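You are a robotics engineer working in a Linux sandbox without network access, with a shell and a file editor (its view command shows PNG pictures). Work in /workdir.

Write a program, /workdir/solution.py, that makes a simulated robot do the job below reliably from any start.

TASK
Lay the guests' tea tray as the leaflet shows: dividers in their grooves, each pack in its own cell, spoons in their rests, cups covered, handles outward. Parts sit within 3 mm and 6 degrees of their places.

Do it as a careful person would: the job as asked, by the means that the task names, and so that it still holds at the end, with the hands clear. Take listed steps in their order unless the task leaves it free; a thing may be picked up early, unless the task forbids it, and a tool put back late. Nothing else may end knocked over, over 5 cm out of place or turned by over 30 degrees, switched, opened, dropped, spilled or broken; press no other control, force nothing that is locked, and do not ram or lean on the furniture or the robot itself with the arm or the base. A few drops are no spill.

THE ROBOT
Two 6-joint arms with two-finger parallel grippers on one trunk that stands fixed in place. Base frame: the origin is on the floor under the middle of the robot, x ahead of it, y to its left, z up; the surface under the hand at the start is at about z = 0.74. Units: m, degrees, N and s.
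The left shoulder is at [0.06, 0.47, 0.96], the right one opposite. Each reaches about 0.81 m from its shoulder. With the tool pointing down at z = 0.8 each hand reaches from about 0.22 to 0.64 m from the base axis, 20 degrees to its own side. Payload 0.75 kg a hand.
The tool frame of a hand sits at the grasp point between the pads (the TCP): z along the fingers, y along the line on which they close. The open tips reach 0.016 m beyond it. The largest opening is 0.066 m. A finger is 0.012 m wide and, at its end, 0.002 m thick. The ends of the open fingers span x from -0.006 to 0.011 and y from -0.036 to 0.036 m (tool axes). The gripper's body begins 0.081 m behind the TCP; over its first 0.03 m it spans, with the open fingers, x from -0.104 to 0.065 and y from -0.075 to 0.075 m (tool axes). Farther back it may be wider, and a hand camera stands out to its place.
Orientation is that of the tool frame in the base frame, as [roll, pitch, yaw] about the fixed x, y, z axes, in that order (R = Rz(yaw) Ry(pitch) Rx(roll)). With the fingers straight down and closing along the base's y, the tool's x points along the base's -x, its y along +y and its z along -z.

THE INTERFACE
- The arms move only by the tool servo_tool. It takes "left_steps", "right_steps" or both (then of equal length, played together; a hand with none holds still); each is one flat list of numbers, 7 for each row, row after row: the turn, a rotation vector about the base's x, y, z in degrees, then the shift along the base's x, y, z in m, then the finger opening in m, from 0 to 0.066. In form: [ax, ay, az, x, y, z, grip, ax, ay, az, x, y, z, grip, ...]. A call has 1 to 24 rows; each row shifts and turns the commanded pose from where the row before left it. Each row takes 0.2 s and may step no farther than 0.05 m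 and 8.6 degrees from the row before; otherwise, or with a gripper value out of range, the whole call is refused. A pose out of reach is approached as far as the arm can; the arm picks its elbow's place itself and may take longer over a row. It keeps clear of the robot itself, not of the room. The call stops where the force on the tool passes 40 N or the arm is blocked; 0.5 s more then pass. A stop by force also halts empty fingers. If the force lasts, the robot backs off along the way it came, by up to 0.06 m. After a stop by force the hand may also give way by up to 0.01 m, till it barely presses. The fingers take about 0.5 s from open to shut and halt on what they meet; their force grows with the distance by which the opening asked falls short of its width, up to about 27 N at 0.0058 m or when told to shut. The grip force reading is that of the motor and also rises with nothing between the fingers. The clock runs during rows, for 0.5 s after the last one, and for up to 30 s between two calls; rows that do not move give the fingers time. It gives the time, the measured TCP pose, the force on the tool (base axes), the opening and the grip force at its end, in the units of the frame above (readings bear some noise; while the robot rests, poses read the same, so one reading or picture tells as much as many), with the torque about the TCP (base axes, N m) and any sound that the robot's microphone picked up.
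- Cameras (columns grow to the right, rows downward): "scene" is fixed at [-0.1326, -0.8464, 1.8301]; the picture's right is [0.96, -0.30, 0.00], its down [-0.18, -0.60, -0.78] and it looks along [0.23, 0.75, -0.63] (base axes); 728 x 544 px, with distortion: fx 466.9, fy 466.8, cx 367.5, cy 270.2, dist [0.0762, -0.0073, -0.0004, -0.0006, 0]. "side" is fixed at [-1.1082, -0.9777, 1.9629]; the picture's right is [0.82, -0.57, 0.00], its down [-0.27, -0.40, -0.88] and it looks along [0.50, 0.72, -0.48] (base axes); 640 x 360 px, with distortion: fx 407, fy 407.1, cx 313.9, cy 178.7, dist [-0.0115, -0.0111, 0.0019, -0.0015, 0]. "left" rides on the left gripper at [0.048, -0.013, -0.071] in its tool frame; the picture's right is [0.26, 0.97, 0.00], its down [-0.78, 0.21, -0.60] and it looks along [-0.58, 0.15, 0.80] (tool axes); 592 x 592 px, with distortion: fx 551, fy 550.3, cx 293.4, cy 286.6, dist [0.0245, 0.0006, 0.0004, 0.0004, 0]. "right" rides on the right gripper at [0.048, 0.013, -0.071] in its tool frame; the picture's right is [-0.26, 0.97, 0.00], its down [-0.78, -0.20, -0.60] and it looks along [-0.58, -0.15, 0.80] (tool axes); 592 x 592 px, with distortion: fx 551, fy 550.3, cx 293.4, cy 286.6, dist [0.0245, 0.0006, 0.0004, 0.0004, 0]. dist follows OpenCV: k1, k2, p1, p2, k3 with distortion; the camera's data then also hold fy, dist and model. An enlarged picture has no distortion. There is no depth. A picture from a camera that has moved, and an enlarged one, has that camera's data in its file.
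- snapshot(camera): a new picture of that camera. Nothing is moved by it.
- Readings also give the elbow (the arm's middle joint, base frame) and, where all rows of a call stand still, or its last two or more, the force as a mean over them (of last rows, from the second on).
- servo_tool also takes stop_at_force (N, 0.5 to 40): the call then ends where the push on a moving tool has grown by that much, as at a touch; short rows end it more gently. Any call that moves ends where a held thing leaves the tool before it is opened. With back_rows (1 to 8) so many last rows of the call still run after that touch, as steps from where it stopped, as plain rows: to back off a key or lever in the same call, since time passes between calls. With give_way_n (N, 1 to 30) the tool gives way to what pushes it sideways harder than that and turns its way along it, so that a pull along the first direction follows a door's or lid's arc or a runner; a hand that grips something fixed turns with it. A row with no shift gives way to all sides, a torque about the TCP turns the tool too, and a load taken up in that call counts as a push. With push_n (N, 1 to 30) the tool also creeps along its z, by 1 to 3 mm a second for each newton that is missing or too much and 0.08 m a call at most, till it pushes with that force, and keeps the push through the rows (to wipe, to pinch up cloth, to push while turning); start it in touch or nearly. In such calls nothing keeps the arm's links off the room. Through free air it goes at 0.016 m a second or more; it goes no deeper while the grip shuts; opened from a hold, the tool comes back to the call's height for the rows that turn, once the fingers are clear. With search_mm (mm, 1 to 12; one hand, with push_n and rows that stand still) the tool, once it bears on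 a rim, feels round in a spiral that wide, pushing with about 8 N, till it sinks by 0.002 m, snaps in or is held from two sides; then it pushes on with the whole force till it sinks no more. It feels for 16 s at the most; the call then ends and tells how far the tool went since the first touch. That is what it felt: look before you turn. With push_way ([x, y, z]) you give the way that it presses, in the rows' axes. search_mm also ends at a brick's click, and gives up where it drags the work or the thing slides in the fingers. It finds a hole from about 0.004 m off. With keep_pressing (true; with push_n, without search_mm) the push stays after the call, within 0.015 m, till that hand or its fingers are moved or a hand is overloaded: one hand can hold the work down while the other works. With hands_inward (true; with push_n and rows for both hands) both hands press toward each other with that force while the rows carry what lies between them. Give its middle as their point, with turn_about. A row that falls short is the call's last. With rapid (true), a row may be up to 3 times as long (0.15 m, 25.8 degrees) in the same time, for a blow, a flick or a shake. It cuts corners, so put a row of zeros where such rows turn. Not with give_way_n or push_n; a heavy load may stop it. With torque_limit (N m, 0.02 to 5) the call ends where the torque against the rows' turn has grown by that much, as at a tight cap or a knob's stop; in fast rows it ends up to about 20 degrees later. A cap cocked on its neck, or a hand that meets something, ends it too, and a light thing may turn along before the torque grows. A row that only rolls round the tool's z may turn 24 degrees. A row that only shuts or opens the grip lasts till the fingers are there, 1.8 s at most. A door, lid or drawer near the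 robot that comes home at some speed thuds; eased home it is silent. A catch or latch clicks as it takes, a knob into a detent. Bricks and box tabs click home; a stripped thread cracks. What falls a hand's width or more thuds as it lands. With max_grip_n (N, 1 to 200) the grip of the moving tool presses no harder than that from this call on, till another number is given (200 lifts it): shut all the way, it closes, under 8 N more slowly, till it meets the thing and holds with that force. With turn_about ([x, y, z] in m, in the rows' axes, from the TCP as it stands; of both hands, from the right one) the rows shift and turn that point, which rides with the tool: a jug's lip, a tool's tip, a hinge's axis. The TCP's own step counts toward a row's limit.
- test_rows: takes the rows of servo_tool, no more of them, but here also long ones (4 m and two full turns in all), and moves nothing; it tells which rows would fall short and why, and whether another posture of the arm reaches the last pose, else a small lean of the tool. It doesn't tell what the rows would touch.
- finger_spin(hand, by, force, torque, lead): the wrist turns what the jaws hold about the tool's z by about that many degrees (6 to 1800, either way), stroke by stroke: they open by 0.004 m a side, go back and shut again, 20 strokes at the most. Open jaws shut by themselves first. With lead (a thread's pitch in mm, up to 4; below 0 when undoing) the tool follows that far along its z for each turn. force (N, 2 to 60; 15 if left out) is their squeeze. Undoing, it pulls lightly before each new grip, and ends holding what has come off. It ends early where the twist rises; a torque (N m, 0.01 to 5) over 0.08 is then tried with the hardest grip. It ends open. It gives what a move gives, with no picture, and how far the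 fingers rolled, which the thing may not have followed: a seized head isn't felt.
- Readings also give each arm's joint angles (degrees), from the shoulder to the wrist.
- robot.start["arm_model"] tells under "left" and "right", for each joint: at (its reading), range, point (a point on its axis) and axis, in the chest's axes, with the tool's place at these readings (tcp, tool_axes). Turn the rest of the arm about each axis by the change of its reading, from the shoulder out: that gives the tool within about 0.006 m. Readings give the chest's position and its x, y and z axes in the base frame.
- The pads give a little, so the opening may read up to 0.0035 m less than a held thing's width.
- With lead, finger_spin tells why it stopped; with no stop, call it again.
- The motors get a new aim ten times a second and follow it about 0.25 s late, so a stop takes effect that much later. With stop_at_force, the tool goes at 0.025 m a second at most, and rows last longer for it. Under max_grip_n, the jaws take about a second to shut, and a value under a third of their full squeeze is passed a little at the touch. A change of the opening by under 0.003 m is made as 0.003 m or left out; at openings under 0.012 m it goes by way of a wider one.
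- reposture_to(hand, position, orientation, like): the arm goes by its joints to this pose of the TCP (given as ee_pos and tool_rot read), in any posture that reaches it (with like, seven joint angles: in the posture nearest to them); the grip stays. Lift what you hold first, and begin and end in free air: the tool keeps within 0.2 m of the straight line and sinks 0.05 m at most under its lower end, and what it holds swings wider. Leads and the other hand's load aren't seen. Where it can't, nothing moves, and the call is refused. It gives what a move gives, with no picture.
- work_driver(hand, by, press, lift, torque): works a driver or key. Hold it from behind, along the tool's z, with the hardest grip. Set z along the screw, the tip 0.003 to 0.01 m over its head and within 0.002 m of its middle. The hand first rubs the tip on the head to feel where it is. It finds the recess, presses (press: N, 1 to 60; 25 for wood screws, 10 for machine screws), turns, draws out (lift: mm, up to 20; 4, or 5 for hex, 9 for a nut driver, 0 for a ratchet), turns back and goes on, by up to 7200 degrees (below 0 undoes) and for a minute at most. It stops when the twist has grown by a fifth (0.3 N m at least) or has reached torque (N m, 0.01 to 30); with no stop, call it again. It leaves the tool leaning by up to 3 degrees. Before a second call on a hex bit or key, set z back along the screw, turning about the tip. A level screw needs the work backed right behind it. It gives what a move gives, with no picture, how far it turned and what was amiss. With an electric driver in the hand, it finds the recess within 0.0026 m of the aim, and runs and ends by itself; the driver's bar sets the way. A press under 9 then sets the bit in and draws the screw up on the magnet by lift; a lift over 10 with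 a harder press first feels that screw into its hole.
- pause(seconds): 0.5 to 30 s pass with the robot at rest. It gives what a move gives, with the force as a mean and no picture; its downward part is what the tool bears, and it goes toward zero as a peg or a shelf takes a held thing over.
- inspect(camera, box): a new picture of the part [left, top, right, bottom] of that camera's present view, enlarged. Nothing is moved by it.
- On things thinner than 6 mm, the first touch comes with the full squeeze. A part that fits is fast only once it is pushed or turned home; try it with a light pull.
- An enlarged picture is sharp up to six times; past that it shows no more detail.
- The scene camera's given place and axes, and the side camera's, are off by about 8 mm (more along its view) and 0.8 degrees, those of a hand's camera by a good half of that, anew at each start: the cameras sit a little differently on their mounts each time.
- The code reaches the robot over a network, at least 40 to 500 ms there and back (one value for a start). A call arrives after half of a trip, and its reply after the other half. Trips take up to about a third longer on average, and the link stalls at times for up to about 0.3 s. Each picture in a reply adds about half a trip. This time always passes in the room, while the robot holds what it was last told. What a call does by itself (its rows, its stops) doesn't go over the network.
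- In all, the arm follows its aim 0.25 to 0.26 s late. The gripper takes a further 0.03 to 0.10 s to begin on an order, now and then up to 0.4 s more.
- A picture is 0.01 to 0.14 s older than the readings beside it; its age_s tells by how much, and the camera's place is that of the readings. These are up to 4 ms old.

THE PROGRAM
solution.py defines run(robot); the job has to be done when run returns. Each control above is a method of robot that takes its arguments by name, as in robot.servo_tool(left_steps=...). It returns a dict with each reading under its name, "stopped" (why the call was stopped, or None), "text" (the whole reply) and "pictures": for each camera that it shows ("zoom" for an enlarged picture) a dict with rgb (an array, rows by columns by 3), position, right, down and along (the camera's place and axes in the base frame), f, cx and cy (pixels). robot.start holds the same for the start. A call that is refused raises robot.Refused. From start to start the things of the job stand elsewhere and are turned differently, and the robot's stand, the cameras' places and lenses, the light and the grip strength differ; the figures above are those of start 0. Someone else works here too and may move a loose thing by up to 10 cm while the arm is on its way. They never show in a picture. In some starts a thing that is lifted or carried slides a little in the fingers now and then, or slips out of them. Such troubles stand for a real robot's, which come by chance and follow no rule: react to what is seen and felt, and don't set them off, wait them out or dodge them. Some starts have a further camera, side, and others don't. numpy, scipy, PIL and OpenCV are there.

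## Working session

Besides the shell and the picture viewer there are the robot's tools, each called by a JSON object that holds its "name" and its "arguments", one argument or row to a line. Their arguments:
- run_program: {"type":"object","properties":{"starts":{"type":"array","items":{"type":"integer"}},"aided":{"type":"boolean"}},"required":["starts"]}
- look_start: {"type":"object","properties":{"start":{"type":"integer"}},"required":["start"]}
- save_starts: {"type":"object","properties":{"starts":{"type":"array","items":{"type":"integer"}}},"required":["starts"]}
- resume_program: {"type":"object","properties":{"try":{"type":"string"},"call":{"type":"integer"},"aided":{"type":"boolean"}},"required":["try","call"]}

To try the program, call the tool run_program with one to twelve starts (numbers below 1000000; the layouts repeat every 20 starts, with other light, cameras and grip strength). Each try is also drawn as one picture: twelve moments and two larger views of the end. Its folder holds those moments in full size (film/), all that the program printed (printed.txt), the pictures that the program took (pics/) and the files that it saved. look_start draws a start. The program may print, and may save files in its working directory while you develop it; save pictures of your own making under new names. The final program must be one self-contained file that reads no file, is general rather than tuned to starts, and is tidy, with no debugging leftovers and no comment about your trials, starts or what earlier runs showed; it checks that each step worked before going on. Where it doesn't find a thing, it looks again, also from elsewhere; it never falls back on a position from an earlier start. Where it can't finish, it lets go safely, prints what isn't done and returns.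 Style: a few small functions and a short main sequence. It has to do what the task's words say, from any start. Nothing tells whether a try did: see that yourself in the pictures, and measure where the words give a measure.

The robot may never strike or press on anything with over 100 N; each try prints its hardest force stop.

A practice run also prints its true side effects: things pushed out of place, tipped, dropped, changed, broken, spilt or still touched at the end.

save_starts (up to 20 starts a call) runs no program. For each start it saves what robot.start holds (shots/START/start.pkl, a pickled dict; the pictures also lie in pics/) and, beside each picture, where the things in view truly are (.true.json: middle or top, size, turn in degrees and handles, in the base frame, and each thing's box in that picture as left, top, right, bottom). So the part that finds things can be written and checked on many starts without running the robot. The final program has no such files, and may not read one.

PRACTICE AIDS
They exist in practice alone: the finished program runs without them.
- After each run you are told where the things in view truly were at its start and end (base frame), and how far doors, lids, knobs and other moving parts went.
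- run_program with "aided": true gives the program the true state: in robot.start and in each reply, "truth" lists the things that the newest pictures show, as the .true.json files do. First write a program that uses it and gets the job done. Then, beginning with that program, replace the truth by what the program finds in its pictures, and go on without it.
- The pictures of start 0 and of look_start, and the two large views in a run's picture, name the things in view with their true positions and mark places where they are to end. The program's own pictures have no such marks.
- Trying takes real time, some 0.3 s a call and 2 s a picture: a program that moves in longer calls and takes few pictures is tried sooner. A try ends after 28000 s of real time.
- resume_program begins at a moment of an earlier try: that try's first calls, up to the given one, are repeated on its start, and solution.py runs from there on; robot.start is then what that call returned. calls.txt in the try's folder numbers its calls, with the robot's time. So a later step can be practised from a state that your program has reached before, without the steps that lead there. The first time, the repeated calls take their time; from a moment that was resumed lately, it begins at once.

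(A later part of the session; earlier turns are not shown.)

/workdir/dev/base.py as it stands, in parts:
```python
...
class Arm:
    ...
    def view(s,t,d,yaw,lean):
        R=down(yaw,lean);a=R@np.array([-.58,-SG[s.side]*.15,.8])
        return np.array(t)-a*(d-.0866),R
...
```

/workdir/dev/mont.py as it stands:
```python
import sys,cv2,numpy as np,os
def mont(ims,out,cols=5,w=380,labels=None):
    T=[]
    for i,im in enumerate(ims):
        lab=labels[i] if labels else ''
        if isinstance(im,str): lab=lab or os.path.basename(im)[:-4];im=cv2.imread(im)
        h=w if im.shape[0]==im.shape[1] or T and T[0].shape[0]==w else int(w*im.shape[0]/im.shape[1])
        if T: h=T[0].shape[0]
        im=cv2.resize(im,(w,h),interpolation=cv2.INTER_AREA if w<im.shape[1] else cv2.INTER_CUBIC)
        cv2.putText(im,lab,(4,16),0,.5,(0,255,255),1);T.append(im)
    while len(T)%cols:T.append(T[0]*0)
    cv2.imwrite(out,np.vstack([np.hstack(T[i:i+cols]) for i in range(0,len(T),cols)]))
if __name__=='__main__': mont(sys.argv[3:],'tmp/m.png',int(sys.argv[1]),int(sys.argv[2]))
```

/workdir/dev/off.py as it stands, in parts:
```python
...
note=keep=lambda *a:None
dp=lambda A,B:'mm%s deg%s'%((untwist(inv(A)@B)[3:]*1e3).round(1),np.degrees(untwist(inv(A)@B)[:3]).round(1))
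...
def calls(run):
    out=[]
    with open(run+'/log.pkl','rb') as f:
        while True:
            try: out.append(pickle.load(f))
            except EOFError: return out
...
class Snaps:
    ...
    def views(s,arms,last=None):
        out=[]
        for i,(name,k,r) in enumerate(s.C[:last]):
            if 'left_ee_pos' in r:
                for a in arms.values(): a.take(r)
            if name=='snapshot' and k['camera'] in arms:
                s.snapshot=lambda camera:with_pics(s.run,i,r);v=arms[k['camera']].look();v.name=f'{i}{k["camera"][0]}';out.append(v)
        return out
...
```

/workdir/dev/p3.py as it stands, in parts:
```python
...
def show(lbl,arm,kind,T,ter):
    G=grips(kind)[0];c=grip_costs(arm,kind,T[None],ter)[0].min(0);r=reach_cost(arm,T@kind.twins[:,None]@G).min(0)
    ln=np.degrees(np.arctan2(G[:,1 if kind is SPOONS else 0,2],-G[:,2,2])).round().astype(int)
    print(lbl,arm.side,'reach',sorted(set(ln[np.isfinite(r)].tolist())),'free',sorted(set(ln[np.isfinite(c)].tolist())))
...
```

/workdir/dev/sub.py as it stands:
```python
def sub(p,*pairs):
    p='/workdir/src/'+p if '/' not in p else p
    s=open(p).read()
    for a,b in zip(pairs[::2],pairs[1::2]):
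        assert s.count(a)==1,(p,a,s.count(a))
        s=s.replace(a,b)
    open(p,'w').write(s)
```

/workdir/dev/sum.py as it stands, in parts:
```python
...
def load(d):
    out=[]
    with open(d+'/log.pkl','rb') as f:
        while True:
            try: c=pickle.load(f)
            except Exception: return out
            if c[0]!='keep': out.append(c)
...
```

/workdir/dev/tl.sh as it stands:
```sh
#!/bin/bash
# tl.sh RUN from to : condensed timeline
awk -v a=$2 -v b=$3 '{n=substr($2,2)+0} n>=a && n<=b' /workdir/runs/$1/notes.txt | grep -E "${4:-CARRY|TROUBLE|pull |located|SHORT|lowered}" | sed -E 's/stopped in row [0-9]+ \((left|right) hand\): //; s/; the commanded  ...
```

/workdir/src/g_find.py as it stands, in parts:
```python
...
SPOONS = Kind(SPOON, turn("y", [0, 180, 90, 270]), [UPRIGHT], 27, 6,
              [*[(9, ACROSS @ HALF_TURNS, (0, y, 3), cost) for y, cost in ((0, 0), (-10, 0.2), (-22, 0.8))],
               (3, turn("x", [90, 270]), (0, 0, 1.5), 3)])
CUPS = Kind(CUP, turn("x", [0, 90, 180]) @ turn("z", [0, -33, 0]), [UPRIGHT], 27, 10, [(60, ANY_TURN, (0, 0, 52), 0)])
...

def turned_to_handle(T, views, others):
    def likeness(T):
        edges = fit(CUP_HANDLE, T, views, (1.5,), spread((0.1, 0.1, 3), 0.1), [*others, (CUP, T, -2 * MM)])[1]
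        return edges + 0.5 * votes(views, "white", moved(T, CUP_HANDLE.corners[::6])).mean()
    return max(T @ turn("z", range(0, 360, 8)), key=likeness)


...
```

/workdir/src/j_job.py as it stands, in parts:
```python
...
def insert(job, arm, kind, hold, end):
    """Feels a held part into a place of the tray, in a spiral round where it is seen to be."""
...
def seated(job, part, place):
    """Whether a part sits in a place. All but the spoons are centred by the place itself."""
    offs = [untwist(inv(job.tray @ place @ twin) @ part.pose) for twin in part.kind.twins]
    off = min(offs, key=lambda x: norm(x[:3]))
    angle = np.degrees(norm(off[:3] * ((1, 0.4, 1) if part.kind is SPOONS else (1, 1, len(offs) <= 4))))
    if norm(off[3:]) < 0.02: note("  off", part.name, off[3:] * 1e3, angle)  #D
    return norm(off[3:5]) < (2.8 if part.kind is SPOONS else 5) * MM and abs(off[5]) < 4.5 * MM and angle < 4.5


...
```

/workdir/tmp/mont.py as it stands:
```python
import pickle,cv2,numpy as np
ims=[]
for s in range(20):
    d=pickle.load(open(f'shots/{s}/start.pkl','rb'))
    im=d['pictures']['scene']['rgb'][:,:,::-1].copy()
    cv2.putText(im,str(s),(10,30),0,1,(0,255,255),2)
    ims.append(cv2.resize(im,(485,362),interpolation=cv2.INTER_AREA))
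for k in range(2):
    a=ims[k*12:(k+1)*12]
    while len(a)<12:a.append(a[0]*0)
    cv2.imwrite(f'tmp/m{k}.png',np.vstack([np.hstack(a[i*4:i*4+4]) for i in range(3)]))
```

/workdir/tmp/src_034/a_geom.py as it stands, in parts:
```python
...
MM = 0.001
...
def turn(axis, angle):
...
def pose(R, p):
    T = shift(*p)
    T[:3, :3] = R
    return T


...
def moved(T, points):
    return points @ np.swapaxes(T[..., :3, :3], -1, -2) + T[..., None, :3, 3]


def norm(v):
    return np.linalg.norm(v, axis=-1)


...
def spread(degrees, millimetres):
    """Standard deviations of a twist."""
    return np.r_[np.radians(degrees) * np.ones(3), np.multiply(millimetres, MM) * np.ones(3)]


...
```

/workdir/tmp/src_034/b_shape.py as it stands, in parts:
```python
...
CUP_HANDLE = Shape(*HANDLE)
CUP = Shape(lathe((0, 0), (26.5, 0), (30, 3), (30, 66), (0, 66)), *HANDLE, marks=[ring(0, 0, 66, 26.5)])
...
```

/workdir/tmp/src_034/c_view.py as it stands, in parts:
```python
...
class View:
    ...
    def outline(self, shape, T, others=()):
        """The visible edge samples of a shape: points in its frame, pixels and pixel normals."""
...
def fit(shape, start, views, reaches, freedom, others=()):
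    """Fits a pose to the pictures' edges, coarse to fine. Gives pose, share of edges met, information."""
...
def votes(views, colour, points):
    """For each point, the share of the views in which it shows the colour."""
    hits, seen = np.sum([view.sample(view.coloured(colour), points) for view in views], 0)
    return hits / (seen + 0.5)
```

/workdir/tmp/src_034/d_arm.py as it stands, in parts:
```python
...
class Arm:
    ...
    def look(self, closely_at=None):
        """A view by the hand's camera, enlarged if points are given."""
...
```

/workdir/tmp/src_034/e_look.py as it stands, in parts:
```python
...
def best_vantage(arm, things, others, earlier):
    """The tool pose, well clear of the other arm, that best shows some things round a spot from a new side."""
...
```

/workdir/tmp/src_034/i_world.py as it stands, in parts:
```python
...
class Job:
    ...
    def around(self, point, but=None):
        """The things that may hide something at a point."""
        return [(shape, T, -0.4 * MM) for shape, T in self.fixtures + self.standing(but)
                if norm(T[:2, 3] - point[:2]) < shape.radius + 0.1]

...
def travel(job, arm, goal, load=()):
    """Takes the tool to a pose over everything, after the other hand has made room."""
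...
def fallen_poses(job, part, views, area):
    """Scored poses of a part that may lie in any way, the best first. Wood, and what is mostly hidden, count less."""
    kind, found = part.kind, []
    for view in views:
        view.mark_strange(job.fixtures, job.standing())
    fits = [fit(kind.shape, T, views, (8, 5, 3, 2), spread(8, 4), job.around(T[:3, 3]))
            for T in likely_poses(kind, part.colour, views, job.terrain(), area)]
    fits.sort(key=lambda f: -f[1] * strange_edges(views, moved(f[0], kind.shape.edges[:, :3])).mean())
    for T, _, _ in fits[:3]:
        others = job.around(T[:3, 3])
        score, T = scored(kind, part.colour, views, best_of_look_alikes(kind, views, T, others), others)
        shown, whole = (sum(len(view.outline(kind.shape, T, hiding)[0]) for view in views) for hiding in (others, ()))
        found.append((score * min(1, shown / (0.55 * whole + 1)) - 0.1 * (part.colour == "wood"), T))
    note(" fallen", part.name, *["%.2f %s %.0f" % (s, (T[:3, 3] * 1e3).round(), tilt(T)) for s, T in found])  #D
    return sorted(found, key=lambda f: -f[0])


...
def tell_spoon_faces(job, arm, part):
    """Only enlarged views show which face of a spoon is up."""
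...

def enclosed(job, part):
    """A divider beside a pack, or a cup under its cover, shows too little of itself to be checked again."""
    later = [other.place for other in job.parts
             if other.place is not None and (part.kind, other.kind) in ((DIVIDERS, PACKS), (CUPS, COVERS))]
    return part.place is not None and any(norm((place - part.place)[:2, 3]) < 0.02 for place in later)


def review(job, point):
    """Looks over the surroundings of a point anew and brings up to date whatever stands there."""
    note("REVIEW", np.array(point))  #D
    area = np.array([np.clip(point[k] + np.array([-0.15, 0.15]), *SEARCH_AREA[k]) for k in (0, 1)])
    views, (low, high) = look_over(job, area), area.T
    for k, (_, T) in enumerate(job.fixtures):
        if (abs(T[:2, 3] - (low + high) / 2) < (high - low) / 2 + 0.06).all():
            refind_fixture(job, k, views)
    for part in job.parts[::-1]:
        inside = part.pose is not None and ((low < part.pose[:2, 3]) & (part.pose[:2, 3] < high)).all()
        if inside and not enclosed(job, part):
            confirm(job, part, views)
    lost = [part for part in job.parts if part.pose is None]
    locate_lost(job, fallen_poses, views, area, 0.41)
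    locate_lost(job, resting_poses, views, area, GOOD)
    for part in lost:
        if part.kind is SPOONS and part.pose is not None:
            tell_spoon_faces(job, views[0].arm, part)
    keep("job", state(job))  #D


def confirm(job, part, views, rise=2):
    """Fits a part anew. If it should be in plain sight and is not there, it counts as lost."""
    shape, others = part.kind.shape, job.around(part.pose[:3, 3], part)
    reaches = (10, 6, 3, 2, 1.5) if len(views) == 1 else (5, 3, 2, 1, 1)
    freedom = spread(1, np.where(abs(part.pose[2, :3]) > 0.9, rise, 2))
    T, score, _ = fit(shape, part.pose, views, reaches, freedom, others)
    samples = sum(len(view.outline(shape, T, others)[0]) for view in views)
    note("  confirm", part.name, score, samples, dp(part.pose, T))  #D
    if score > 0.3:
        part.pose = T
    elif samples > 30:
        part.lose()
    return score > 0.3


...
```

```bash
cd /workdir && cat > dev/c2.py <<'EOF'
import pickle,sys,numpy as np
np.set_printoptions(precision=2,suppress=True,linewidth=200)
out=sum([pickle.load(open(f'/workdir/tmp/c1_{sys.argv[1]}_{k}.pkl','rb')) for k in (0,1)],[])
for kind in sys.argv[1].split(','):
    C=[o for o in out if o[1]==kind];print(kind,len(C))
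    for label,col,w,sel in (('old 8deg',1,0.5,lambda a:a%8==0),('r1.5 4deg',1,0.5,lambda a:a%4==0),('r1.5 4deg w0',1,0,lambda a:a%4==0),('r1.5 4deg w1',1,1,lambda a:a%4==0),('r3 8deg',3,0.5,lambda a:a%8==0),('r3 8deg off',3,0.5,lambda a:a%8==4),('r3 4deg',3,0.5,lambda a:a%4==0),('r3 4deg w1',3,1,lambda a:a%4==0),('r3 4deg w0',3,0,lambda a:a%4==0)):
        E=[]
        for run,_,b,s,y,r in C:
            r=r[sel(r[:,0])];k=(r[:,col+1]+w*r[:,5]).argmax();E.append(r[k,col])
        E=np.array(E);print('%-14s'%label,'med %.2f'%np.median(abs(E)),'>2:',(abs(E)>2).sum(),'>4:',(abs(E)>4).sum(),'>15:',(abs(E)>15).sum())
    for run,_,b,s,y,r in C:
        r=r[r[:,0]%4==0];L=r[:,4]+0.5*r[:,5];k=L.argmax();far=abs(r[:,3]-r[k,3])>3
        if abs(r[k,3])>2 or L[k]-L[far].max()<0.1: print(run,b,'s %.2f y %.1f'%(s,y),'best',r[k],'second %.2f at %.0f'%(L[far].max(),r[far][L[far].argmax(),3]),'at0',r[r[:,0]==0][0])
EOF
python dev/c2.py review,watch
```

```text
review 90
old 8deg       med 0.51 >2: 5 >4: 4 >15: 4
r1.5 4deg      med 0.51 >2: 8 >4: 5 >15: 4
r1.5 4deg w0   med 0.51 >2: 7 >4: 6 >15: 6
r1.5 4deg w1   med 0.54 >2: 9 >4: 5 >15: 3
r3 8deg        med 0.60 >2: 5 >4: 4 >15: 3
r3 8deg off    med 1.08 >2: 23 >4: 10 >15: 7
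r3 4deg        med 0.60 >2: 9 >4: 5 >15: 4
r3 4deg w1     med 0.60 >2: 10 >4: 6 >15: 4
r3 4deg w0     med 0.62 >2: 7 >4: 6 >15: 5
032_start23 502 s 0.74 y -0.6 best [ 0.   -0.82  0.3  -0.79  0.3   0.63 77.  ] second 0.55 at 3 at0 [ 0.   -0.82  0.3  -0.79  0.3   0.63 77.  ]
032_start23 526 s 0.78 y -0.1 best [68.   69.39  0.1  69.02  0.1   0.62  8.  ] second 0.32 at 77 at0 [ 0.   -1.72  0.09 -1.46  0.08  0.41  4.  ]
032_start23 684 s 0.72 y 0.6 best [ 0.    2.24  0.28  2.14  0.27  0.32 24.  ] second 0.41 at 90 at0 [ 0.    2.24  0.28  2.14  0.27  0.32 24.  ]
033_start40 835 s 0.71 y -0.4 best [40.   39.46  0.17 39.44  0.17  0.63 13.  ] second 0.46 at -1 at0 [ 0.   -0.55  0.11 -0.57  0.11  0.69  2.  ]
033_start45 630 s 0.66 y 0.5 best [ 0.    0.64  0.29  0.61  0.29  0.5  51.  ] second 0.44 at -9 at0 [ 0.    0.64  0.29  0.61  0.29  0.5  51.  ]
033_start48 579 s 0.75 y 0.0 best [44.   45.42  0.06 46.27  0.06  0.28 26.  ] second 0.20 at 40 at0 [0.   0.03 0.   0.03 0.   0.29 4.  ]
034_start58 762 s 0.72 y 0.1 best [-28.   -29.11   0.09 -29.4    0.11   0.68  10.  ] second 0.43 at 13 at0 [0.   1.48 0.06 1.66 0.04 0.72 8.  ]
032_start21 774 s 0.75 y -0.5 best [ 0.   -0.47  0.23 -0.47  0.23  0.59 25.  ] second 0.50 at -8 at0 [ 0.   -0.47  0.23 -0.47  0.23  0.59 25.  ]
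032_start35 919 s 0.72 y -0.4 best [ 0.   -1.88  0.1  -1.85  0.08  0.61 12.  ] second 0.37 at -15 at0 [ 0.   -1.88  0.1  -1.85  0.08  0.61 12.  ]
033_start34 583 s 0.74 y -0.3 best [ 4.    4.81  0.09  5.01  0.1   0.57 14.  ] second 0.39 at -11 at0 [ 0.   -1.59  0.07 -1.53  0.06  0.61 10.  ]
033_start47 806 s 0.75 y -0.1 best [-4.   -3.38  0.26 -1.99  0.34  0.5  41.  ] second 0.50 at -11 at0 [ 0.   -0.49  0.35 -0.88  0.34  0.38 42.  ]
034_start41 452 s 0.61 y 0.2 best [ 0.    0.54  0.18  1.6   0.2   0.65 40.  ] second 0.43 at 10 at0 [ 0.    0.54  0.18  1.6   0.2   0.65 40.  ]
034_start41 928 s 0.63 y -0.2 best [ 0.   -0.13  0.25 -0.1   0.24  0.55 44.  ] second 0.48 at 9 at0 [ 0.   -0.13  0.25 -0.1   0.24  0.55 44.  ]
034_start63 723 s 0.81 y 0.6 best [-4.   -2.97  0.23 -2.38  0.26  0.62 34.  ] second 0.50 at 1 at0 [ 0.    0.61  0.26  0.61  0.26  0.55 34.  ]
034_start89 923 s 0.65 y -1.1 best [-4.   -3.01  0.28 -2.12  0.32  0.41 55.  ] second 0.30 at -10 at0 [ 0.   -1.86  0.33 -1.84  0.32  0.3  58.  ]
035_start56 786 s 0.77 y -0.2 best [ 4.    3.64  0.2   2.03  0.28  0.47 27.  ] second 0.47 at -2 at0 [ 0.   -0.24  0.3  -0.24  0.31  0.33 27.  ]
watch 64
old 8deg       med 36.77 >2: 41 >4: 41 >15: 39
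r1.5 4deg      med 33.57 >2: 45 >4: 42 >15: 37
r1.5 4deg w0   med 10.11 >2: 44 >4: 39 >15: 29
r1.5 4deg w1   med 42.09 >2: 49 >4: 47 >15: 42
r3 8deg        med 36.68 >2: 43 >4: 42 >15: 39
r3 8deg off    med 41.56 >2: 63 >4: 53 >15: 44
r3 4deg        med 35.99 >2: 47 >4: 42 >15: 38
r3 4deg w1     med 49.82 >2: 51 >4: 48 >15: 43
r3 4deg w0     med 7.13 >2: 45 >4: 37 >15: 30
032_start19 849 s 0.59 y -0.1 best [180.   179.98   0.03 179.18   0.04   0.68  54.  ] second 0.33 at -176 at0 [ 0.   -0.08  0.   -0.08  0.    0.32  1.  ]
032_start33 810 s 0.66 y -0.1 best [ 184.   -175.74    0.05 -175.75    0.06    0.72   54.  ] second 0.41 at 180 at0 [0.   0.5  0.06 0.39 0.02 0.44 4.  ]
032_start37 721 s 0.64 y -0.1 best [ 188.   -172.02    0.04 -171.99    0.04    0.8    49.  ] second 0.42 at -176 at0 [ 0.   -0.36  0.02 -0.4   0.02  0.16  4.  ]
032_start49 1023 s 0.65 y 0.8 best [264.   -95.52   0.04 -95.7    0.04   0.6   51.  ] second 0.34 at -100 at0 [ 0.    1.6   0.2   1.66  0.19  0.28 26.  ]
032_start49 1103 s 0.60 y 0.1 best [68.   68.08  0.03 68.09  0.03  0.76 29.  ] second 0.39 at 75 at0 [ 0.    0.09  0.04  0.42  0.04  0.28 23.  ]
033_start40 755 s 0.73 y -0.0 best [ 200.   -159.92    0.01 -161.25    0.06    0.6    53.  ] second 0.35 at -168 at0 [0.   0.25 0.01 0.26 0.   0.39 5.  ]
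033_start40 779 s 0.63 y -0.1 best [-4.   -4.13  0.1  -3.08  0.13  0.76 25.  ] second 0.48 at -15 at0 [ 0.    0.17  0.06 -1.65  0.12  0.75 22.  ]
033_start40 811 s 0.60 y 0.1 best [172.   171.74   0.08 170.67   0.09   0.52  54.  ] second 0.35 at -180 at0 [0.   0.12 0.13 0.11 0.13 0.36 9.  ]
033_start43 632 s 0.65 y 0.7 best [36.   36.66  0.   36.66  0.    0.72  2.  ] second 0.35 at 1 at0 [ 0.    0.81  0.17  0.81  0.18  0.35 23.  ]
033_start43 686 s 0.62 y -0.0 best [ 4.    2.92  0.12  1.82  0.22  0.68 26.  ] second 0.47 at -4 at0 [ 0.   -0.01  0.1   0.01  0.1   0.65 24.  ]
033_start45 549 s 0.61 y -0.7 best [ 4.    2.71  0.19  2.57  0.21  0.4  49.  ] second 0.39 at -4 at0 [ 0.   -0.78  0.17 -0.78  0.17  0.4  47.  ]
033_start45 604 s 0.54 y 0.5 best [-4.   -3.45  0.21 -3.41  0.21  0.24 56.  ] second 0.33 at 141 at0 [ 0.    0.58  0.18  0.6   0.18  0.24 55.  ]
033_start48 507 s 0.58 y -0.8 best [ 0.   -0.96  0.21 -1.01  0.21  0.25 48.  ] second 0.28 at 4 at0 [ 0.   -0.96  0.21 -1.01  0.21  0.25 48.  ]
033_start48 535 s 0.66 y 0.0 best [12.   12.54  0.03 12.6   0.03  0.71  7.  ] second 0.36 at 176 at0 [0.   0.03 0.04 0.05 0.04 0.32 7.  ]
033_start48 559 s 0.43 y 0.2 best [36.   36.19  0.   38.3   0.11  0.4   7.  ] second 0.24 at -160 at0 [0.   0.79 0.03 0.83 0.03 0.15 5.  ]
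033_start72 561 s 0.59 y 0.7 best [ 0.    0.68  0.22  0.76  0.22  0.32 53.  ] second 0.34 at -146 at0 [ 0.    0.68  0.22  0.76  0.22  0.32 53.  ]
033_start72 590 s 0.68 y -0.2 best [-12.   -11.88   0.   -11.87   0.01   0.48   2.  ] second 0.22 at 4 at0 [ 0.   -0.3   0.02 -0.15  0.    0.36  2.  ]
033_start72 637 s 0.64 y -0.1 best [36.   35.7   0.05 35.72  0.04  0.59 19.  ] second 0.30 at 17 at0 [ 0.   -0.11  0.   -0.11  0.    0.2   3.  ]
034_start58 695 s 0.60 y -0.4 best [ 0.   -0.39  0.23 -0.46  0.24  0.49 48.  ] second 0.47 at 5 at0 [ 0.   -0.39  0.23 -0.46  0.24  0.49 48.  ]
034_start58 720 s 0.75 y 0.1 best [152.   151.41   0.07 151.41   0.08   0.6   54.  ] second 0.37 at 162 at0 [0.   0.39 0.01 0.24 0.   0.47 5.  ]
034_start58 741 s 0.61 y 0.2 best [ 184.   -176.07    0.03 -176.08    0.03    0.72   50.  ] second 0.38 at -172 at0 [0.   0.17 0.   0.2  0.   0.19 1.  ]
034_start67 913 s 0.63 y 0.0 best [-48.   -48.17   0.01 -46.39   0.18   0.56   6.  ] second 0.42 at 0 at0 [ 0.    0.04  0.14  0.04  0.14  0.56 46.  ]
034_start67 939 s 0.66 y 0.9 best [ 4.    4.94  0.18  5.71  0.21  0.6  31.  ] second 0.50 at -2 at0 [ 0.    1.01  0.17  1.02  0.17  0.52 34.  ]
034_start92 673 s 0.63 y 1.6 best [ 0.    1.7   0.24  1.77  0.23  0.55 55.  ] second 0.41 at -3 at0 [ 0.    1.7   0.24  1.77  0.23  0.55 55.  ]
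034_start92 700 s 0.74 y -0.1 best [180.   179.77   0.04 179.45   0.04   0.6   50.  ] second 0.32 at 176 at0 [ 0.   -0.24  0.   -0.14  0.    0.41  4.  ]
034_start92 762 s 0.64 y 0.1 best [20.   19.59  0.03 21.21  0.1   0.48 15.  ] second 0.31 at 165 at0 [0.   0.3  0.1  0.24 0.11 0.36 8.  ]
035_start61 820 s 0.51 y 0.0 best [ 0.    0.05  0.24  0.04  0.25  0.44 54.  ] second 0.44 at -4 at0 [ 0.    0.05  0.24  0.04  0.25  0.44 54.  ]
035_start61 882 s 0.64 y -0.0 best [-40.   -40.04   0.1  -40.03   0.1    0.45  15.  ] second 0.32 at -29 at0 [ 0.   -0.05  0.   -0.05  0.    0.28  6.  ]
035_start78 926 s 0.71 y -0.1 best [ 0.   -0.15  0.26 -0.17  0.26  0.52 51.  ] second 0.46 at -5 at0 [ 0.   -0.15  0.26 -0.17  0.26  0.52 51.  ]
035_start78 973 s 0.69 y 0.0 best [176.   176.02   0.06 176.02   0.06   0.6   55.  ] second 0.36 at -180 at0 [0.   0.72 0.03 0.53 0.01 0.44 5.  ]
032_start21 749 s 0.65 y 0.0 best [52.   52.2   0.12 52.21  0.12  0.36 30.  ] second 0.30 at -53 at0 [ 0.   -0.16  0.   -0.23  0.03  0.36  3.  ]
032_start26 677 s 0.74 y 0.0 best [28.   27.84  0.04 28.05  0.    0.68  2.  ] second 0.34 at 48 at0 [ 0.   -0.21  0.02  0.11  0.    0.36  9.  ]
032_start26 729 s 0.66 y 0.6 best [160.   160.52   0.06 160.63   0.06   0.56  52.  ] second 0.31 at 172 at0 [0.   0.9  0.05 0.98 0.04 0.32 5.  ]
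032_start35 902 s 0.65 y -0.4 best [ 8.    7.86  0.03  6.32  0.12  0.52 11.  ] second 0.34 at -1 at0 [ 0.   -0.95  0.08 -0.96  0.08  0.52  4.  ]
033_start34 535 s 0.71 y 0.3 best [172.   172.36   0.01 172.26   0.01   0.72  51.  ] second 0.36 at 162 at0 [0.   0.26 0.   0.26 0.   0.36 2.  ]
033_start34 564 s 0.70 y 0.0 best [-36.   -36.28   0.11 -36.27   0.11   0.49  18.  ] second 0.34 at -31 at0 [ 0.    0.16  0.01 -0.28  0.02  0.51  2.  ]
033_start42 596 s 0.57 y 0.8 best [ 4.    4.22  0.04  2.23  0.2   0.4  25.  ] second 0.34 at 103 at0 [ 0.    0.98  0.13  1.98  0.19  0.24 28.  ]
033_start42 624 s 0.69 y 0.0 best [ 184.   -176.52    0.01 -176.52    0.02    0.76   53.  ] second 0.39 at -173 at0 [0.   0.01 0.   0.   0.   0.32 3.  ]
033_start42 655 s 0.68 y -0.1 best [ 184.   -175.54    0.04 -175.14    0.06    0.56   54.  ] second 0.33 at -172 at0 [ 0.   -0.54  0.01 -0.52  0.01  0.16  4.  ]
033_start44 573 s 0.70 y -0.0 best [ 192.   -168.53    0.05 -168.53    0.05    0.76   54.  ] second 0.42 at 165 at0 [0.   0.14 0.   0.16 0.   0.64 2.  ]
033_start44 594 s 0.76 y -0.2 best [-24.   -24.02   0.09 -24.     0.08   0.44  10.  ] second 0.28 at -20 at0 [ 0.   -0.16  0.01 -0.14  0.01  0.31  3.  ]
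033_start47 727 s 0.63 y 0.2 best [ 196.   -163.54    0.04 -163.35    0.05    0.56   52.  ] second 0.33 at -168 at0 [ 0.    0.14  0.02  0.14  0.02  0.31 10.  ]
033_start47 756 s 0.59 y 0.2 best [56.   56.02  0.02 54.85  0.1   0.64  6.  ] second 0.42 at 4 at0 [ 0.    0.24  0.11  0.55  0.11  0.2  28.  ]
033_start47 788 s 0.63 y 1.1 best [268.   -90.7    0.02 -89.86   0.03   0.8   51.  ] second 0.42 at -95 at0 [ 0.    1.63  0.18  1.86  0.19  0.28 54.  ]
033_start69 616 s 0.55 y 0.1 best [68.   68.15  0.1  68.16  0.09  0.72  5.  ] second 0.39 at 54 at0 [ 0.   -0.02  0.14 -0.22  0.15  0.28 26.  ]
033_start69 671 s 0.67 y -1.3 best [ 0.   -1.43  0.2  -1.45  0.21  0.36 23.  ] second 0.34 at -81 at0 [ 0.   -1.43  0.2  -1.45  0.21  0.36 23.  ]
034_start41 884 s 0.65 y 0.1 best [ 188.   -171.91    0.03 -171.33    0.05    0.76   53.  ] second 0.41 at 176 at0 [0.   0.36 0.01 1.38 0.04 0.44 3.  ]
034_start41 964 s 0.64 y -0.1 best [-32.   -32.63   0.03 -30.26   0.2    0.35  12.  ] second 0.32 at -40 at0 [ 0.   -0.64  0.03 -0.7   0.04  0.28  6.  ]
034_start63 659 s 0.65 y 1.2 best [36.   36.95  0.01 37.14  0.    0.76  2.  ] second 0.37 at 33 at0 [ 0.    1.57  0.21  1.67  0.21  0.24 24.  ]
034_start63 700 s 0.70 y -1.8 best [ 0.   -1.93  0.34 -2.01  0.32  0.36 32.  ] second 0.43 at -91 at0 [ 0.   -1.93  0.34 -2.01  0.32  0.36 32.  ]
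035_start56 715 s 0.61 y -1.6 best [ 0.   -1.65  0.26 -1.65  0.25  0.41 49.  ] second 0.39 at 3 at0 [ 0.   -1.65  0.26 -1.65  0.25  0.41 49.  ]
035_start56 741 s 0.64 y 0.1 best [24.   24.15  0.03 23.56  0.04  0.59  6.  ] second 0.31 at 65 at0 [0.   0.06 0.   0.13 0.   0.32 5.  ]
035_start56 764 s 0.65 y -0.4 best [164.   163.97   0.08 164.03   0.09   0.4   56.  ] second 0.25 at 24 at0 [ 0.   -0.69  0.04 -0.69  0.03  0.12  4.  ]
035_start62 764 s 0.64 y -0.4 best [156.   154.87   0.06 154.83   0.06   0.48  54.  ] second 0.29 at 10 at0 [ 0.   -0.93  0.09 -0.96  0.08  0.39  4.  ]
035_start62 794 s 0.73 y -0.1 best [172.   171.75   0.06 171.75   0.06   0.56  54.  ] second 0.34 at -179 at0 [0.   0.1  0.   0.01 0.   0.32 2.  ]
035_start62 868 s 0.62 y 0.2 best [ 184.   -175.48    0.03 -175.3     0.03    0.48   53.  ] second 0.26 at 46 at0 [0.   0.13 0.   0.13 0.   0.08 3.  ]
```

```bash
cd /workdir && cat > dev/c3.py <<'EOF'
import pickle,sys,numpy as np
np.set_printoptions(precision=2,suppress=True,linewidth=200)
out=sum([pickle.load(open(f'/workdir/tmp/c1_{sys.argv[1]}_{k}.pkl','rb')) for k in (0,1)],[])
for kind in sys.argv[1].split(','):
  for nmin in (0,30,50):
    C=[o for o in out if o[1]==kind and o[5][o[5][:,0]==0][0,6]>=nmin];print(kind,'nmin',nmin,len(C))
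    for col in (1,3):
      for c,w in ((0,0),(0.1,0),(0.15,0),(0.2,0),(0.15,0.1),(0.2,0.2),(0.3,0.4)):
        s=''
        for sel in (lambda a:a%8==0,lambda a:a%8==4,lambda a:a%4==0,lambda a:(a%4==2)|(a>50)):
          E=[]
          for run,_,b,_,y,r in C:
            r=r[sel(r[:,0])];k=(r[:,col+1]*(r[:,6]+15)+(w*r[:,5]-c)*r[:,6]).argmax();E.append(r[k,col])
          E=np.array(E);s+=' | %2d %2d %2d'%((abs(E)>2.5).sum(),(abs(E)>4).sum(),(abs(E)>15).sum())
        print(col,c,w,s)
EOF
python dev/c3.py review,watch | head -46
```

```text
review nmin 0 90
1 0 0  |  8  8  8 | 79 50 36 |  9  9  9 | 11 11 11
1 0.1 0  |  5  5  5 | 75 40  8 |  6  6  6 |  8  7  6
1 0.15 0  |  3  3  3 | 75 40  6 |  6  5  4 |  7  6  4
1 0.2 0  |  3  3  2 | 75 39  4 |  4  3  2 |  6  5  3
1 0.15 0.1  |  4  4  4 | 74 31  6 |  6  6  4 |  7  6  4
1 0.2 0.2  |  3  3  3 | 74 28  6 |  6  6  5 |  7  6  3
1 0.3 0.4  |  2  2  2 | 74 25  7 |  5  5  4 |  7  6  3
3 0 0  |  9  9  9 | 20 16 16 |  9  9  9 |  9  9  9
3 0.1 0  |  5  5  4 | 18 13  8 |  6  6  5 |  7  6  5
3 0.15 0  |  4  4  2 | 18 11  6 |  6  5  3 |  7  6  3
3 0.2 0  |  2  2  1 | 18 11  4 |  4  3  2 |  5  4  2
3 0.15 0.1  |  4  4  2 | 18 10  6 |  6  6  3 |  7  6  4
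3 0.2 0.2  |  4  4  2 | 17  9  4 |  6  6  3 |  7  6  3
3 0.3 0.4  |  2  2  1 | 17  9  5 |  6  6  3 |  7  6  5
review nmin 30 75
1 0 0  |  1  1  1 | 64 36 22 |  2  2  2 |  3  3  3
1 0.1 0  |  0  0  0 | 60 28  2 |  0  0  0 |  1  0  0
1 0.15 0  |  0  0  0 | 60 29  1 |  0  0  0 |  1  0  0
1 0.2 0  |  0  0  0 | 60 29  1 |  0  0  0 |  1  0  0
1 0.15 0.1  |  0  0  0 | 59 20  1 |  0  0  0 |  1  0  0
1 0.2 0.2  |  0  0  0 | 59 17  0 |  0  0  0 |  1  0  0
1 0.3 0.4  |  0  0  0 | 59 16  2 |  0  0  0 |  1  0  0
3 0 0  |  2  2  2 | 11  8  8 |  2  2  2 |  2  2  2
3 0.1 0  |  0  0  0 | 10  6  2 |  0  0  0 |  1  0  0
3 0.15 0  |  0  0  0 | 10  5  1 |  0  0  0 |  1  0  0
3 0.2 0  |  0  0  0 | 10  5  0 |  0  0  0 |  1  0  0
3 0.15 0.1  |  0  0  0 | 10  3  1 |  0  0  0 |  1  0  0
3 0.2 0.2  |  0  0  0 |  9  2  0 |  0  0  0 |  1  0  0
3 0.3 0.4  |  0  0  0 |  9  2  1 |  0  0  0 |  1  0  0
review nmin 50 47
1 0 0  |  0  0  0 | 38 13  1 |  0  0  0 |  0  0  0
1 0.1 0  |  0  0  0 | 37 12  0 |  0  0  0 |  0  0  0
1 0.15 0  |  0  0  0 | 37 14  0 |  0  0  0 |  0  0  0
1 0.2 0  |  0  0  0 | 37 15  0 |  0  0  0 |  0  0  0
1 0.15 0.1  |  0  0  0 | 37  8  0 |  0  0  0 |  0  0  0
1 0.2 0.2  |  0  0  0 | 37  5  0 |  0  0  0 |  0  0  0
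1 0.3 0.4  |  0  0  0 | 37  5  1 |  0  0  0 |  0  0  0
3 0 0  |  0  0  0 |  2  0  0 |  0  0  0 |  0  0  0
3 0.1 0  |  0  0  0 |  2  0  0 |  0  0  0 |  0  0  0
3 0.15 0  |  0  0  0 |  2  0  0 |  0  0  0 |  0  0  0
3 0.2 0  |  0  0  0 |  2  0  0 |  0  0  0 |  0  0  0
3 0.15 0.1  |  0  0  0 |  2  0  0 |  0  0  0 |  0  0  0
3 0.2 0.2  |  0  0  0 |  2  0  0 |  0  0  0 |  0  0  0
3 0.3 0.4  |  0  0  0 |  2  0  0 |  0  0  0 |  0  0  0
watch nmin 0 64
```

```bash
cd /workdir && cat > tmp/ed.py <<'EOF'
import sys; sys.path.insert(0,'dev')
from sub import sub
sub('src/g_find.py','''def turned_to_handle(T, views, others):
    def likeness(T):
        edges = fit(CUP_HANDLE, T, views, (1.5,), spread((0.1, 0.1, 3), 0.1), [*others, (CUP, T, -2 * MM)])[1]
        return edges + 0.5 * votes(views, "white", moved(T, CUP_HANDLE.corners[::6])).mean()
    return max(T @ turn("z", range(0, 360, 8)), key=likeness)
''','''def in_sight(shape, T, views, others):
    """How many of a shape's edge samples the views should show."""
    return sum(len(view.outline(shape, T, others)[0]) for view in views)


def turned_to_handle(T, views, others):
    """Each edge of the handle that should show speaks for a turn of the cup if it does, and else against it."""
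    def evidence(T):
        hiding = [*others, (CUP, T, -2 * MM)]
        count = in_sight(CUP_HANDLE, T, views, hiding)
        T, score, _ = fit(CUP_HANDLE, T, views, (1.5,), spread((0.1, 0.1, 3), 0.1), hiding)
        return score * (count + 15) - 0.17 * count, T
    return max(map(evidence, T @ turn("z", range(0, 360, 4))), key=lambda e: e[0])[1]
''')
sub('src/i_world.py','''        shown, whole = (sum(len(view.outline(kind.shape, T, hiding)[0]) for view in views) for hiding in (others, ()))
''','''        shown, whole = (in_sight(kind.shape, T, views, hiding) for hiding in (others, ()))
''','''    samples = sum(len(view.outline(shape, T, others)[0]) for view in views)
''','''    samples = in_sight(shape, T, views, others)
''','''def enclosed(job, part):''','''def tell_handle(job, arm, part, views):
    """Only its handle shows how a cup is turned, so more views are taken until that is well in sight."""
    others, T, more = job.around(part.pose[:3, 3], part), part.pose, []
    for _ in range(3):
        travel(job, arm, best_vantage(arm, [(CUP_HANDLE, T, 0)], [*others, (CUP, T, -2 * MM)], more))
        more.append(arm.look())
        T = turned_to_handle(T, views + more, others)
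        note(" handle", in_sight(CUP_HANDLE, T, views + more, [*others, (CUP, T, -2 * MM)]), dp(part.pose, T))  #D
        if in_sight(CUP_HANDLE, T, views + more, [*others, (CUP, T, -2 * MM)]) > 60:
            break
    part.pose = T


def enclosed(job, part):''','''    for part in lost:
        if part.kind is SPOONS and part.pose is not None:
            tell_spoon_faces(job, views[0].arm, part)
''','''    for part in (part for part in lost + near if part.pose is not None):
        if part.kind is SPOONS and part in lost:
            tell_spoon_faces(job, views[0].arm, part)
        if part.kind is CUPS and (part in lost or part.place is not None):
            tell_handle(job, views[0].arm, part, views)
''','''    for part in job.parts[::-1]:
        inside = part.pose is not None and ((low < part.pose[:2, 3]) & (part.pose[:2, 3] < high)).all()
        if inside and not enclosed(job, part):
            confirm(job, part, views)
    lost = [part for part in job.parts if part.pose is None]
''','''    near = [part for part in job.parts[::-1] if part.pose is not None and not enclosed(job, part)
            and ((low < part.pose[:2, 3]) & (part.pose[:2, 3] < high)).all()]
    near = [part for part in near if confirm(job, part, views)]
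    lost = [part for part in job.parts if part.pose is None]
''')
sub('src/j_job.py','''    return norm(off[3:5]) < (2.8 if part.kind is SPOONS else 5) * MM and abs(off[5]) < 4.5 * MM and angle < 4.5
''','''    return (norm(off[3:5]) < (2.8 if part.kind is SPOONS else 5) * MM and abs(off[5]) < 4.5 * MM
            and angle < (3.5 if part.kind is CUPS else 4.5))
''')
EOF
python tmp/ed.py && sed -n '/^def review/,/^def confirm/p' src/i_world.py; cat runs/035_start61/printed.txt; ls runs/035_start61 runs/035_start61/film; python - <<'EOF'
import sys; sys.path.insert(0,'dev')
from off import *
C=[c for c in calls('runs/035_start61') if c[0]!='keep'];last={}
for i,(n,k,r) in enumerate(C):
    for t in r.get('truth',[]):
        if 'welcome' in t['name']:
            s=(t['centre'],t.get('yaw'),t.get('tilt'))
            if last.get(t['name'])!=s: print(i,t['name'],s,t['size']);last[t['name']]=s
EOF
```

```text
def review(job, point):
    """Looks over the surroundings of a point anew and brings up to date whatever stands there."""
    note("REVIEW", np.array(point))  #D
    area = np.array([np.clip(point[k] + np.array([-0.15, 0.15]), *SEARCH_AREA[k]) for k in (0, 1)])
    views, (low, high) = look_over(job, area), area.T
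    for k, (_, T) in enumerate(job.fixtures):
        if (abs(T[:2, 3] - (low + high) / 2) < (high - low) / 2 + 0.06).all():
            refind_fixture(job, k, views)
    near = [part for part in job.parts[::-1] if part.pose is not None and not enclosed(job, part)
            and ((low < part.pose[:2, 3]) & (part.pose[:2, 3] < high)).all()]
    near = [part for part in near if confirm(job, part, views)]
    lost = [part for part in job.parts if part.pose is None]
    locate_lost(job, fallen_poses, views, area, 0.41)
    locate_lost(job, resting_poses, views, area, GOOD)
    for part in (part for part in lost + near if part.pose is not None):
        if part.kind is SPOONS and part in lost:
            tell_spoon_faces(job, views[0].arm, part)
        if part.kind is CUPS and (part in lost or part.place is not None):
            tell_handle(job, views[0].arm, part, views)
    keep("job", state(job))  #D


def confirm(job, part, views, rise=2):
cpu 224 s, 288 MB
runs/035_start61:
calls.txt
film
film.png
log.pkl
notes.txt
pics
printed.txt
solution.py

runs/035_start61/film:
00_0s.png
01_39s.png
02_123s.png
03_186s.png
04_272s.png
05_432s.png
06_603s.png
07_931s.png
08_1092s.png
09_1280s.png
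10_1577s.png
11_1712s.png
```

```bash
cd /workdir && python - <<'EOF'
import sys; sys.path.insert(0,'dev')
from off import *
C=[c for c in calls('runs/035_start61') if c[0]!='keep'];names=collections.Counter(t['name'] for c in C for t in c[2].get('truth',[]));print(names)
EOF
dev/tl.sh 035_start61 0 1100 "STAGE|DRAG|TROUBLE|pull |located|CARRY" 130 | head -70
```

```text
Counter({'divider': 2937, 'tea cup': 1958, 'cup cover': 1958, 'milk portion': 1958, 'coffee spoon': 1958, 'tea tray': 979, 'green tea pack': 979, 'breakfast tea pack': 979, 'coffee pack': 979, 'sugar pack': 979})
#41 located divider 0.63 [446.88 480.22 748.3 ] 1.24
#41 located divider 0.61 [447.4 405.97 748.03] 0.20
#41 located divider 0.61 [447.76 331.27 747.82] 0.64
#41 located green tea 0.68 [552.88 374.99 747.92] 0.29
#41 located breakfast tea 0.67 [545.34 457.14 748.3 ] 0.30
#41 located coffee 0.70 [609.09 266.74 755.85] 89.86
#41 located sugar 0.67 [622.12 429.04 755.74] 89.43
#41 located bottle 0.58 [ 484.27 -195.28 747.99] 0.19
#41 located spoon 0.65 [ 379.5 -143.08 759.8 ] 1.13
#41 located spoon 0.68 [ 378.61 -198.85 760.41] 1.03
#41 located cup 0.68 [ 598.71 -166.93 748.53] 0.04
#41 located cup 0.65 [ 563.23 -272.54 748.59] 0.18
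#41 located cover 0.64 [ 340.8 -305.32 749.04] 0.20
#41 located cover 0.62 [ 451.19 -305.07 749.1 ] 0.13
#41 located milk 0.64 [379.81 487.08 748.78] 0.64
#41 located milk 0.60 [279.44 389.01 754.72] 80.50
#41 STAGE milk 14 16.23 180.00
#56 STAGED milk True
#68 located milk 0.58 [418.41 230.65 787.14] 179.35
#68 STAGE divider 4 22.86 90.00
#88 STAGED divider True
#88 DRAG divider left [ 0. 50. 0.] [347. 286. 749.85] 15.00
#109 located divider 0.57 [353.9 376.58 749.74] 89.63
#128 STAGED spoon True
#128 DRAG spoon right [-25. -43.3 0. ] [ 512. -488. 741.] 0.00
#148 located spoon 0.58 [ 489.06 -530.87 741.06] 0.70
#156 STAGED cover True
#156 DRAG cover right [ 25. -43.3 0. ] [ 340.8 -305.32 749.04] 0.00
#176 located cover 0.63 [ 366.07 -343.38 749.29] 0.14
#176 STAGE cup 14 20.58 0.00
#190 STAGE cup 14 15.67 90.00
#208 STAGE cup 14 6.81 180.00
#226 STAGED cup True
#238 located cup 0.43 [ 399.05 -490.97 807.3 ] 179.96
#238 pull [-30. -30. 0.] right [ 114.18 -117. 35.6 ] 10.00
#259 CARRY divider left 1.13 [0.45 0.36] 0.73 [0.45 0.1 ] 0.00 lean [0.73 0. ] 56.50 
#281 CARRY divider left 1.11 [0.46 0.44] 0.20 [0.45 0.14] 0.00 lean [0.2 0. ] 56.50 
#332 CARRY divider left 8.87 [0.35 0.38] 89.63 [0.45 0.18] 0.00 lean [33.63 56. ] 56.50 press
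#371 CARRY sugar left 12.22 [0.62 0.43] 89.43 [0.43 0.04] 90.00 lean [14.57 14. ] 48 
#389 TROUBLE ('sugar',) it does not stand where it was put
#397 CARRY sugar right 5.78 [0.43 0.03] 89.93 [0.45 0.08] 0.00 lean [41.93 48. ] 48 
#428 CARRY coffee left 12.68 [0.61 0.27] 89.86 [0.34 0.49] 90.00 lean [22.14 22. ] 48 
#449 CARRY coffee left 5.63 [0.34 0.49] 90.00 [0.45 0.12] 0.00 lean [42. 48.] 48 
#479 CARRY breakfast tea left 0.60 [0.56 0.48] 0.30 [0.45 0.16] 0.00 lean [0.3 0. ] 48 
#484 TROUBLE ('breakfast tea',) it is not where it was
#496 located breakfast tea 0.68 [556.25 542.08 748.72] 0.86
#496 CARRY breakfast tea left 1.01 [0.56 0.54] 0.86 [0.45 0.16] 0.00 lean [0.86 0. ] 48 
#524 CARRY green tea left 0.69 [0.54 0.46] 0.49 [0.45 0.2 ] 0.00 lean [0.49 0. ] 48 
#564 CARRY bottle right 0.65 [ 0.48 -0.2 ] 0.13 [ 0.45 -0.05] 0.00 lean [7.98 8. ] 52.20 
#606 CARRY milk left 23.75 [0.4 0.2] 178.76 [0.51 0.43] 80.00 lean [51.83 48. ] 32.50 
#624 CARRY milk left 1.42 [0.41 0.62] 0.64 [0.36 0.06] 0.00 lean [0.64 0. ] 34.50 
#650 CARRY milk left 6.55 [0.51 0.43] 80.00 [0.3 0.06] 0.00 lean [40. 40.] 34.50 
#684 CARRY spoon right 3.27 [ 0.38 -0.2 ] 1.16 [0.33 0.11] 12.00 lean [ 7.64 14.39] 9 
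#737 CARRY spoon right 3.37 [ 0.49 -0.53] 0.70 [0.33 0.01] 0.00 lean [0.7 0. ] 9 press
#802 CARRY cup right 3.82 [ 0.6 -0.17] 0.04 [0.34 0.17] 0.00 lean [31.96 32. ] 60 
#835 CARRY cup right 18.27 [ 0.4 -0.49] 179.96 [ 0.46 -0.52] 90.00 lean [36. 54.9] 60 
#851 CARRY cup right 9.44 [ 0.46 -0.52] 90.00 [ 0.46 -0.49] 0.00 lean [43.37 48. ] 60 
#866 CARRY cup right 0.60 [ 0.46 -0.49] 0.00 [ 0.34 -0.04] 0.00 lean [0. 0.] 60 
#901 CARRY cover right 3.99 [ 0.37 -0.34] 0.26 [0.34 0.17] 0.00 lean [31.93 32. ] 16 
#933 CARRY cover right 0.48 [ 0.45 -0.31] 0.11 [ 0.34 -0.04] 0.00 lean [0.11 0. ] 16 
```

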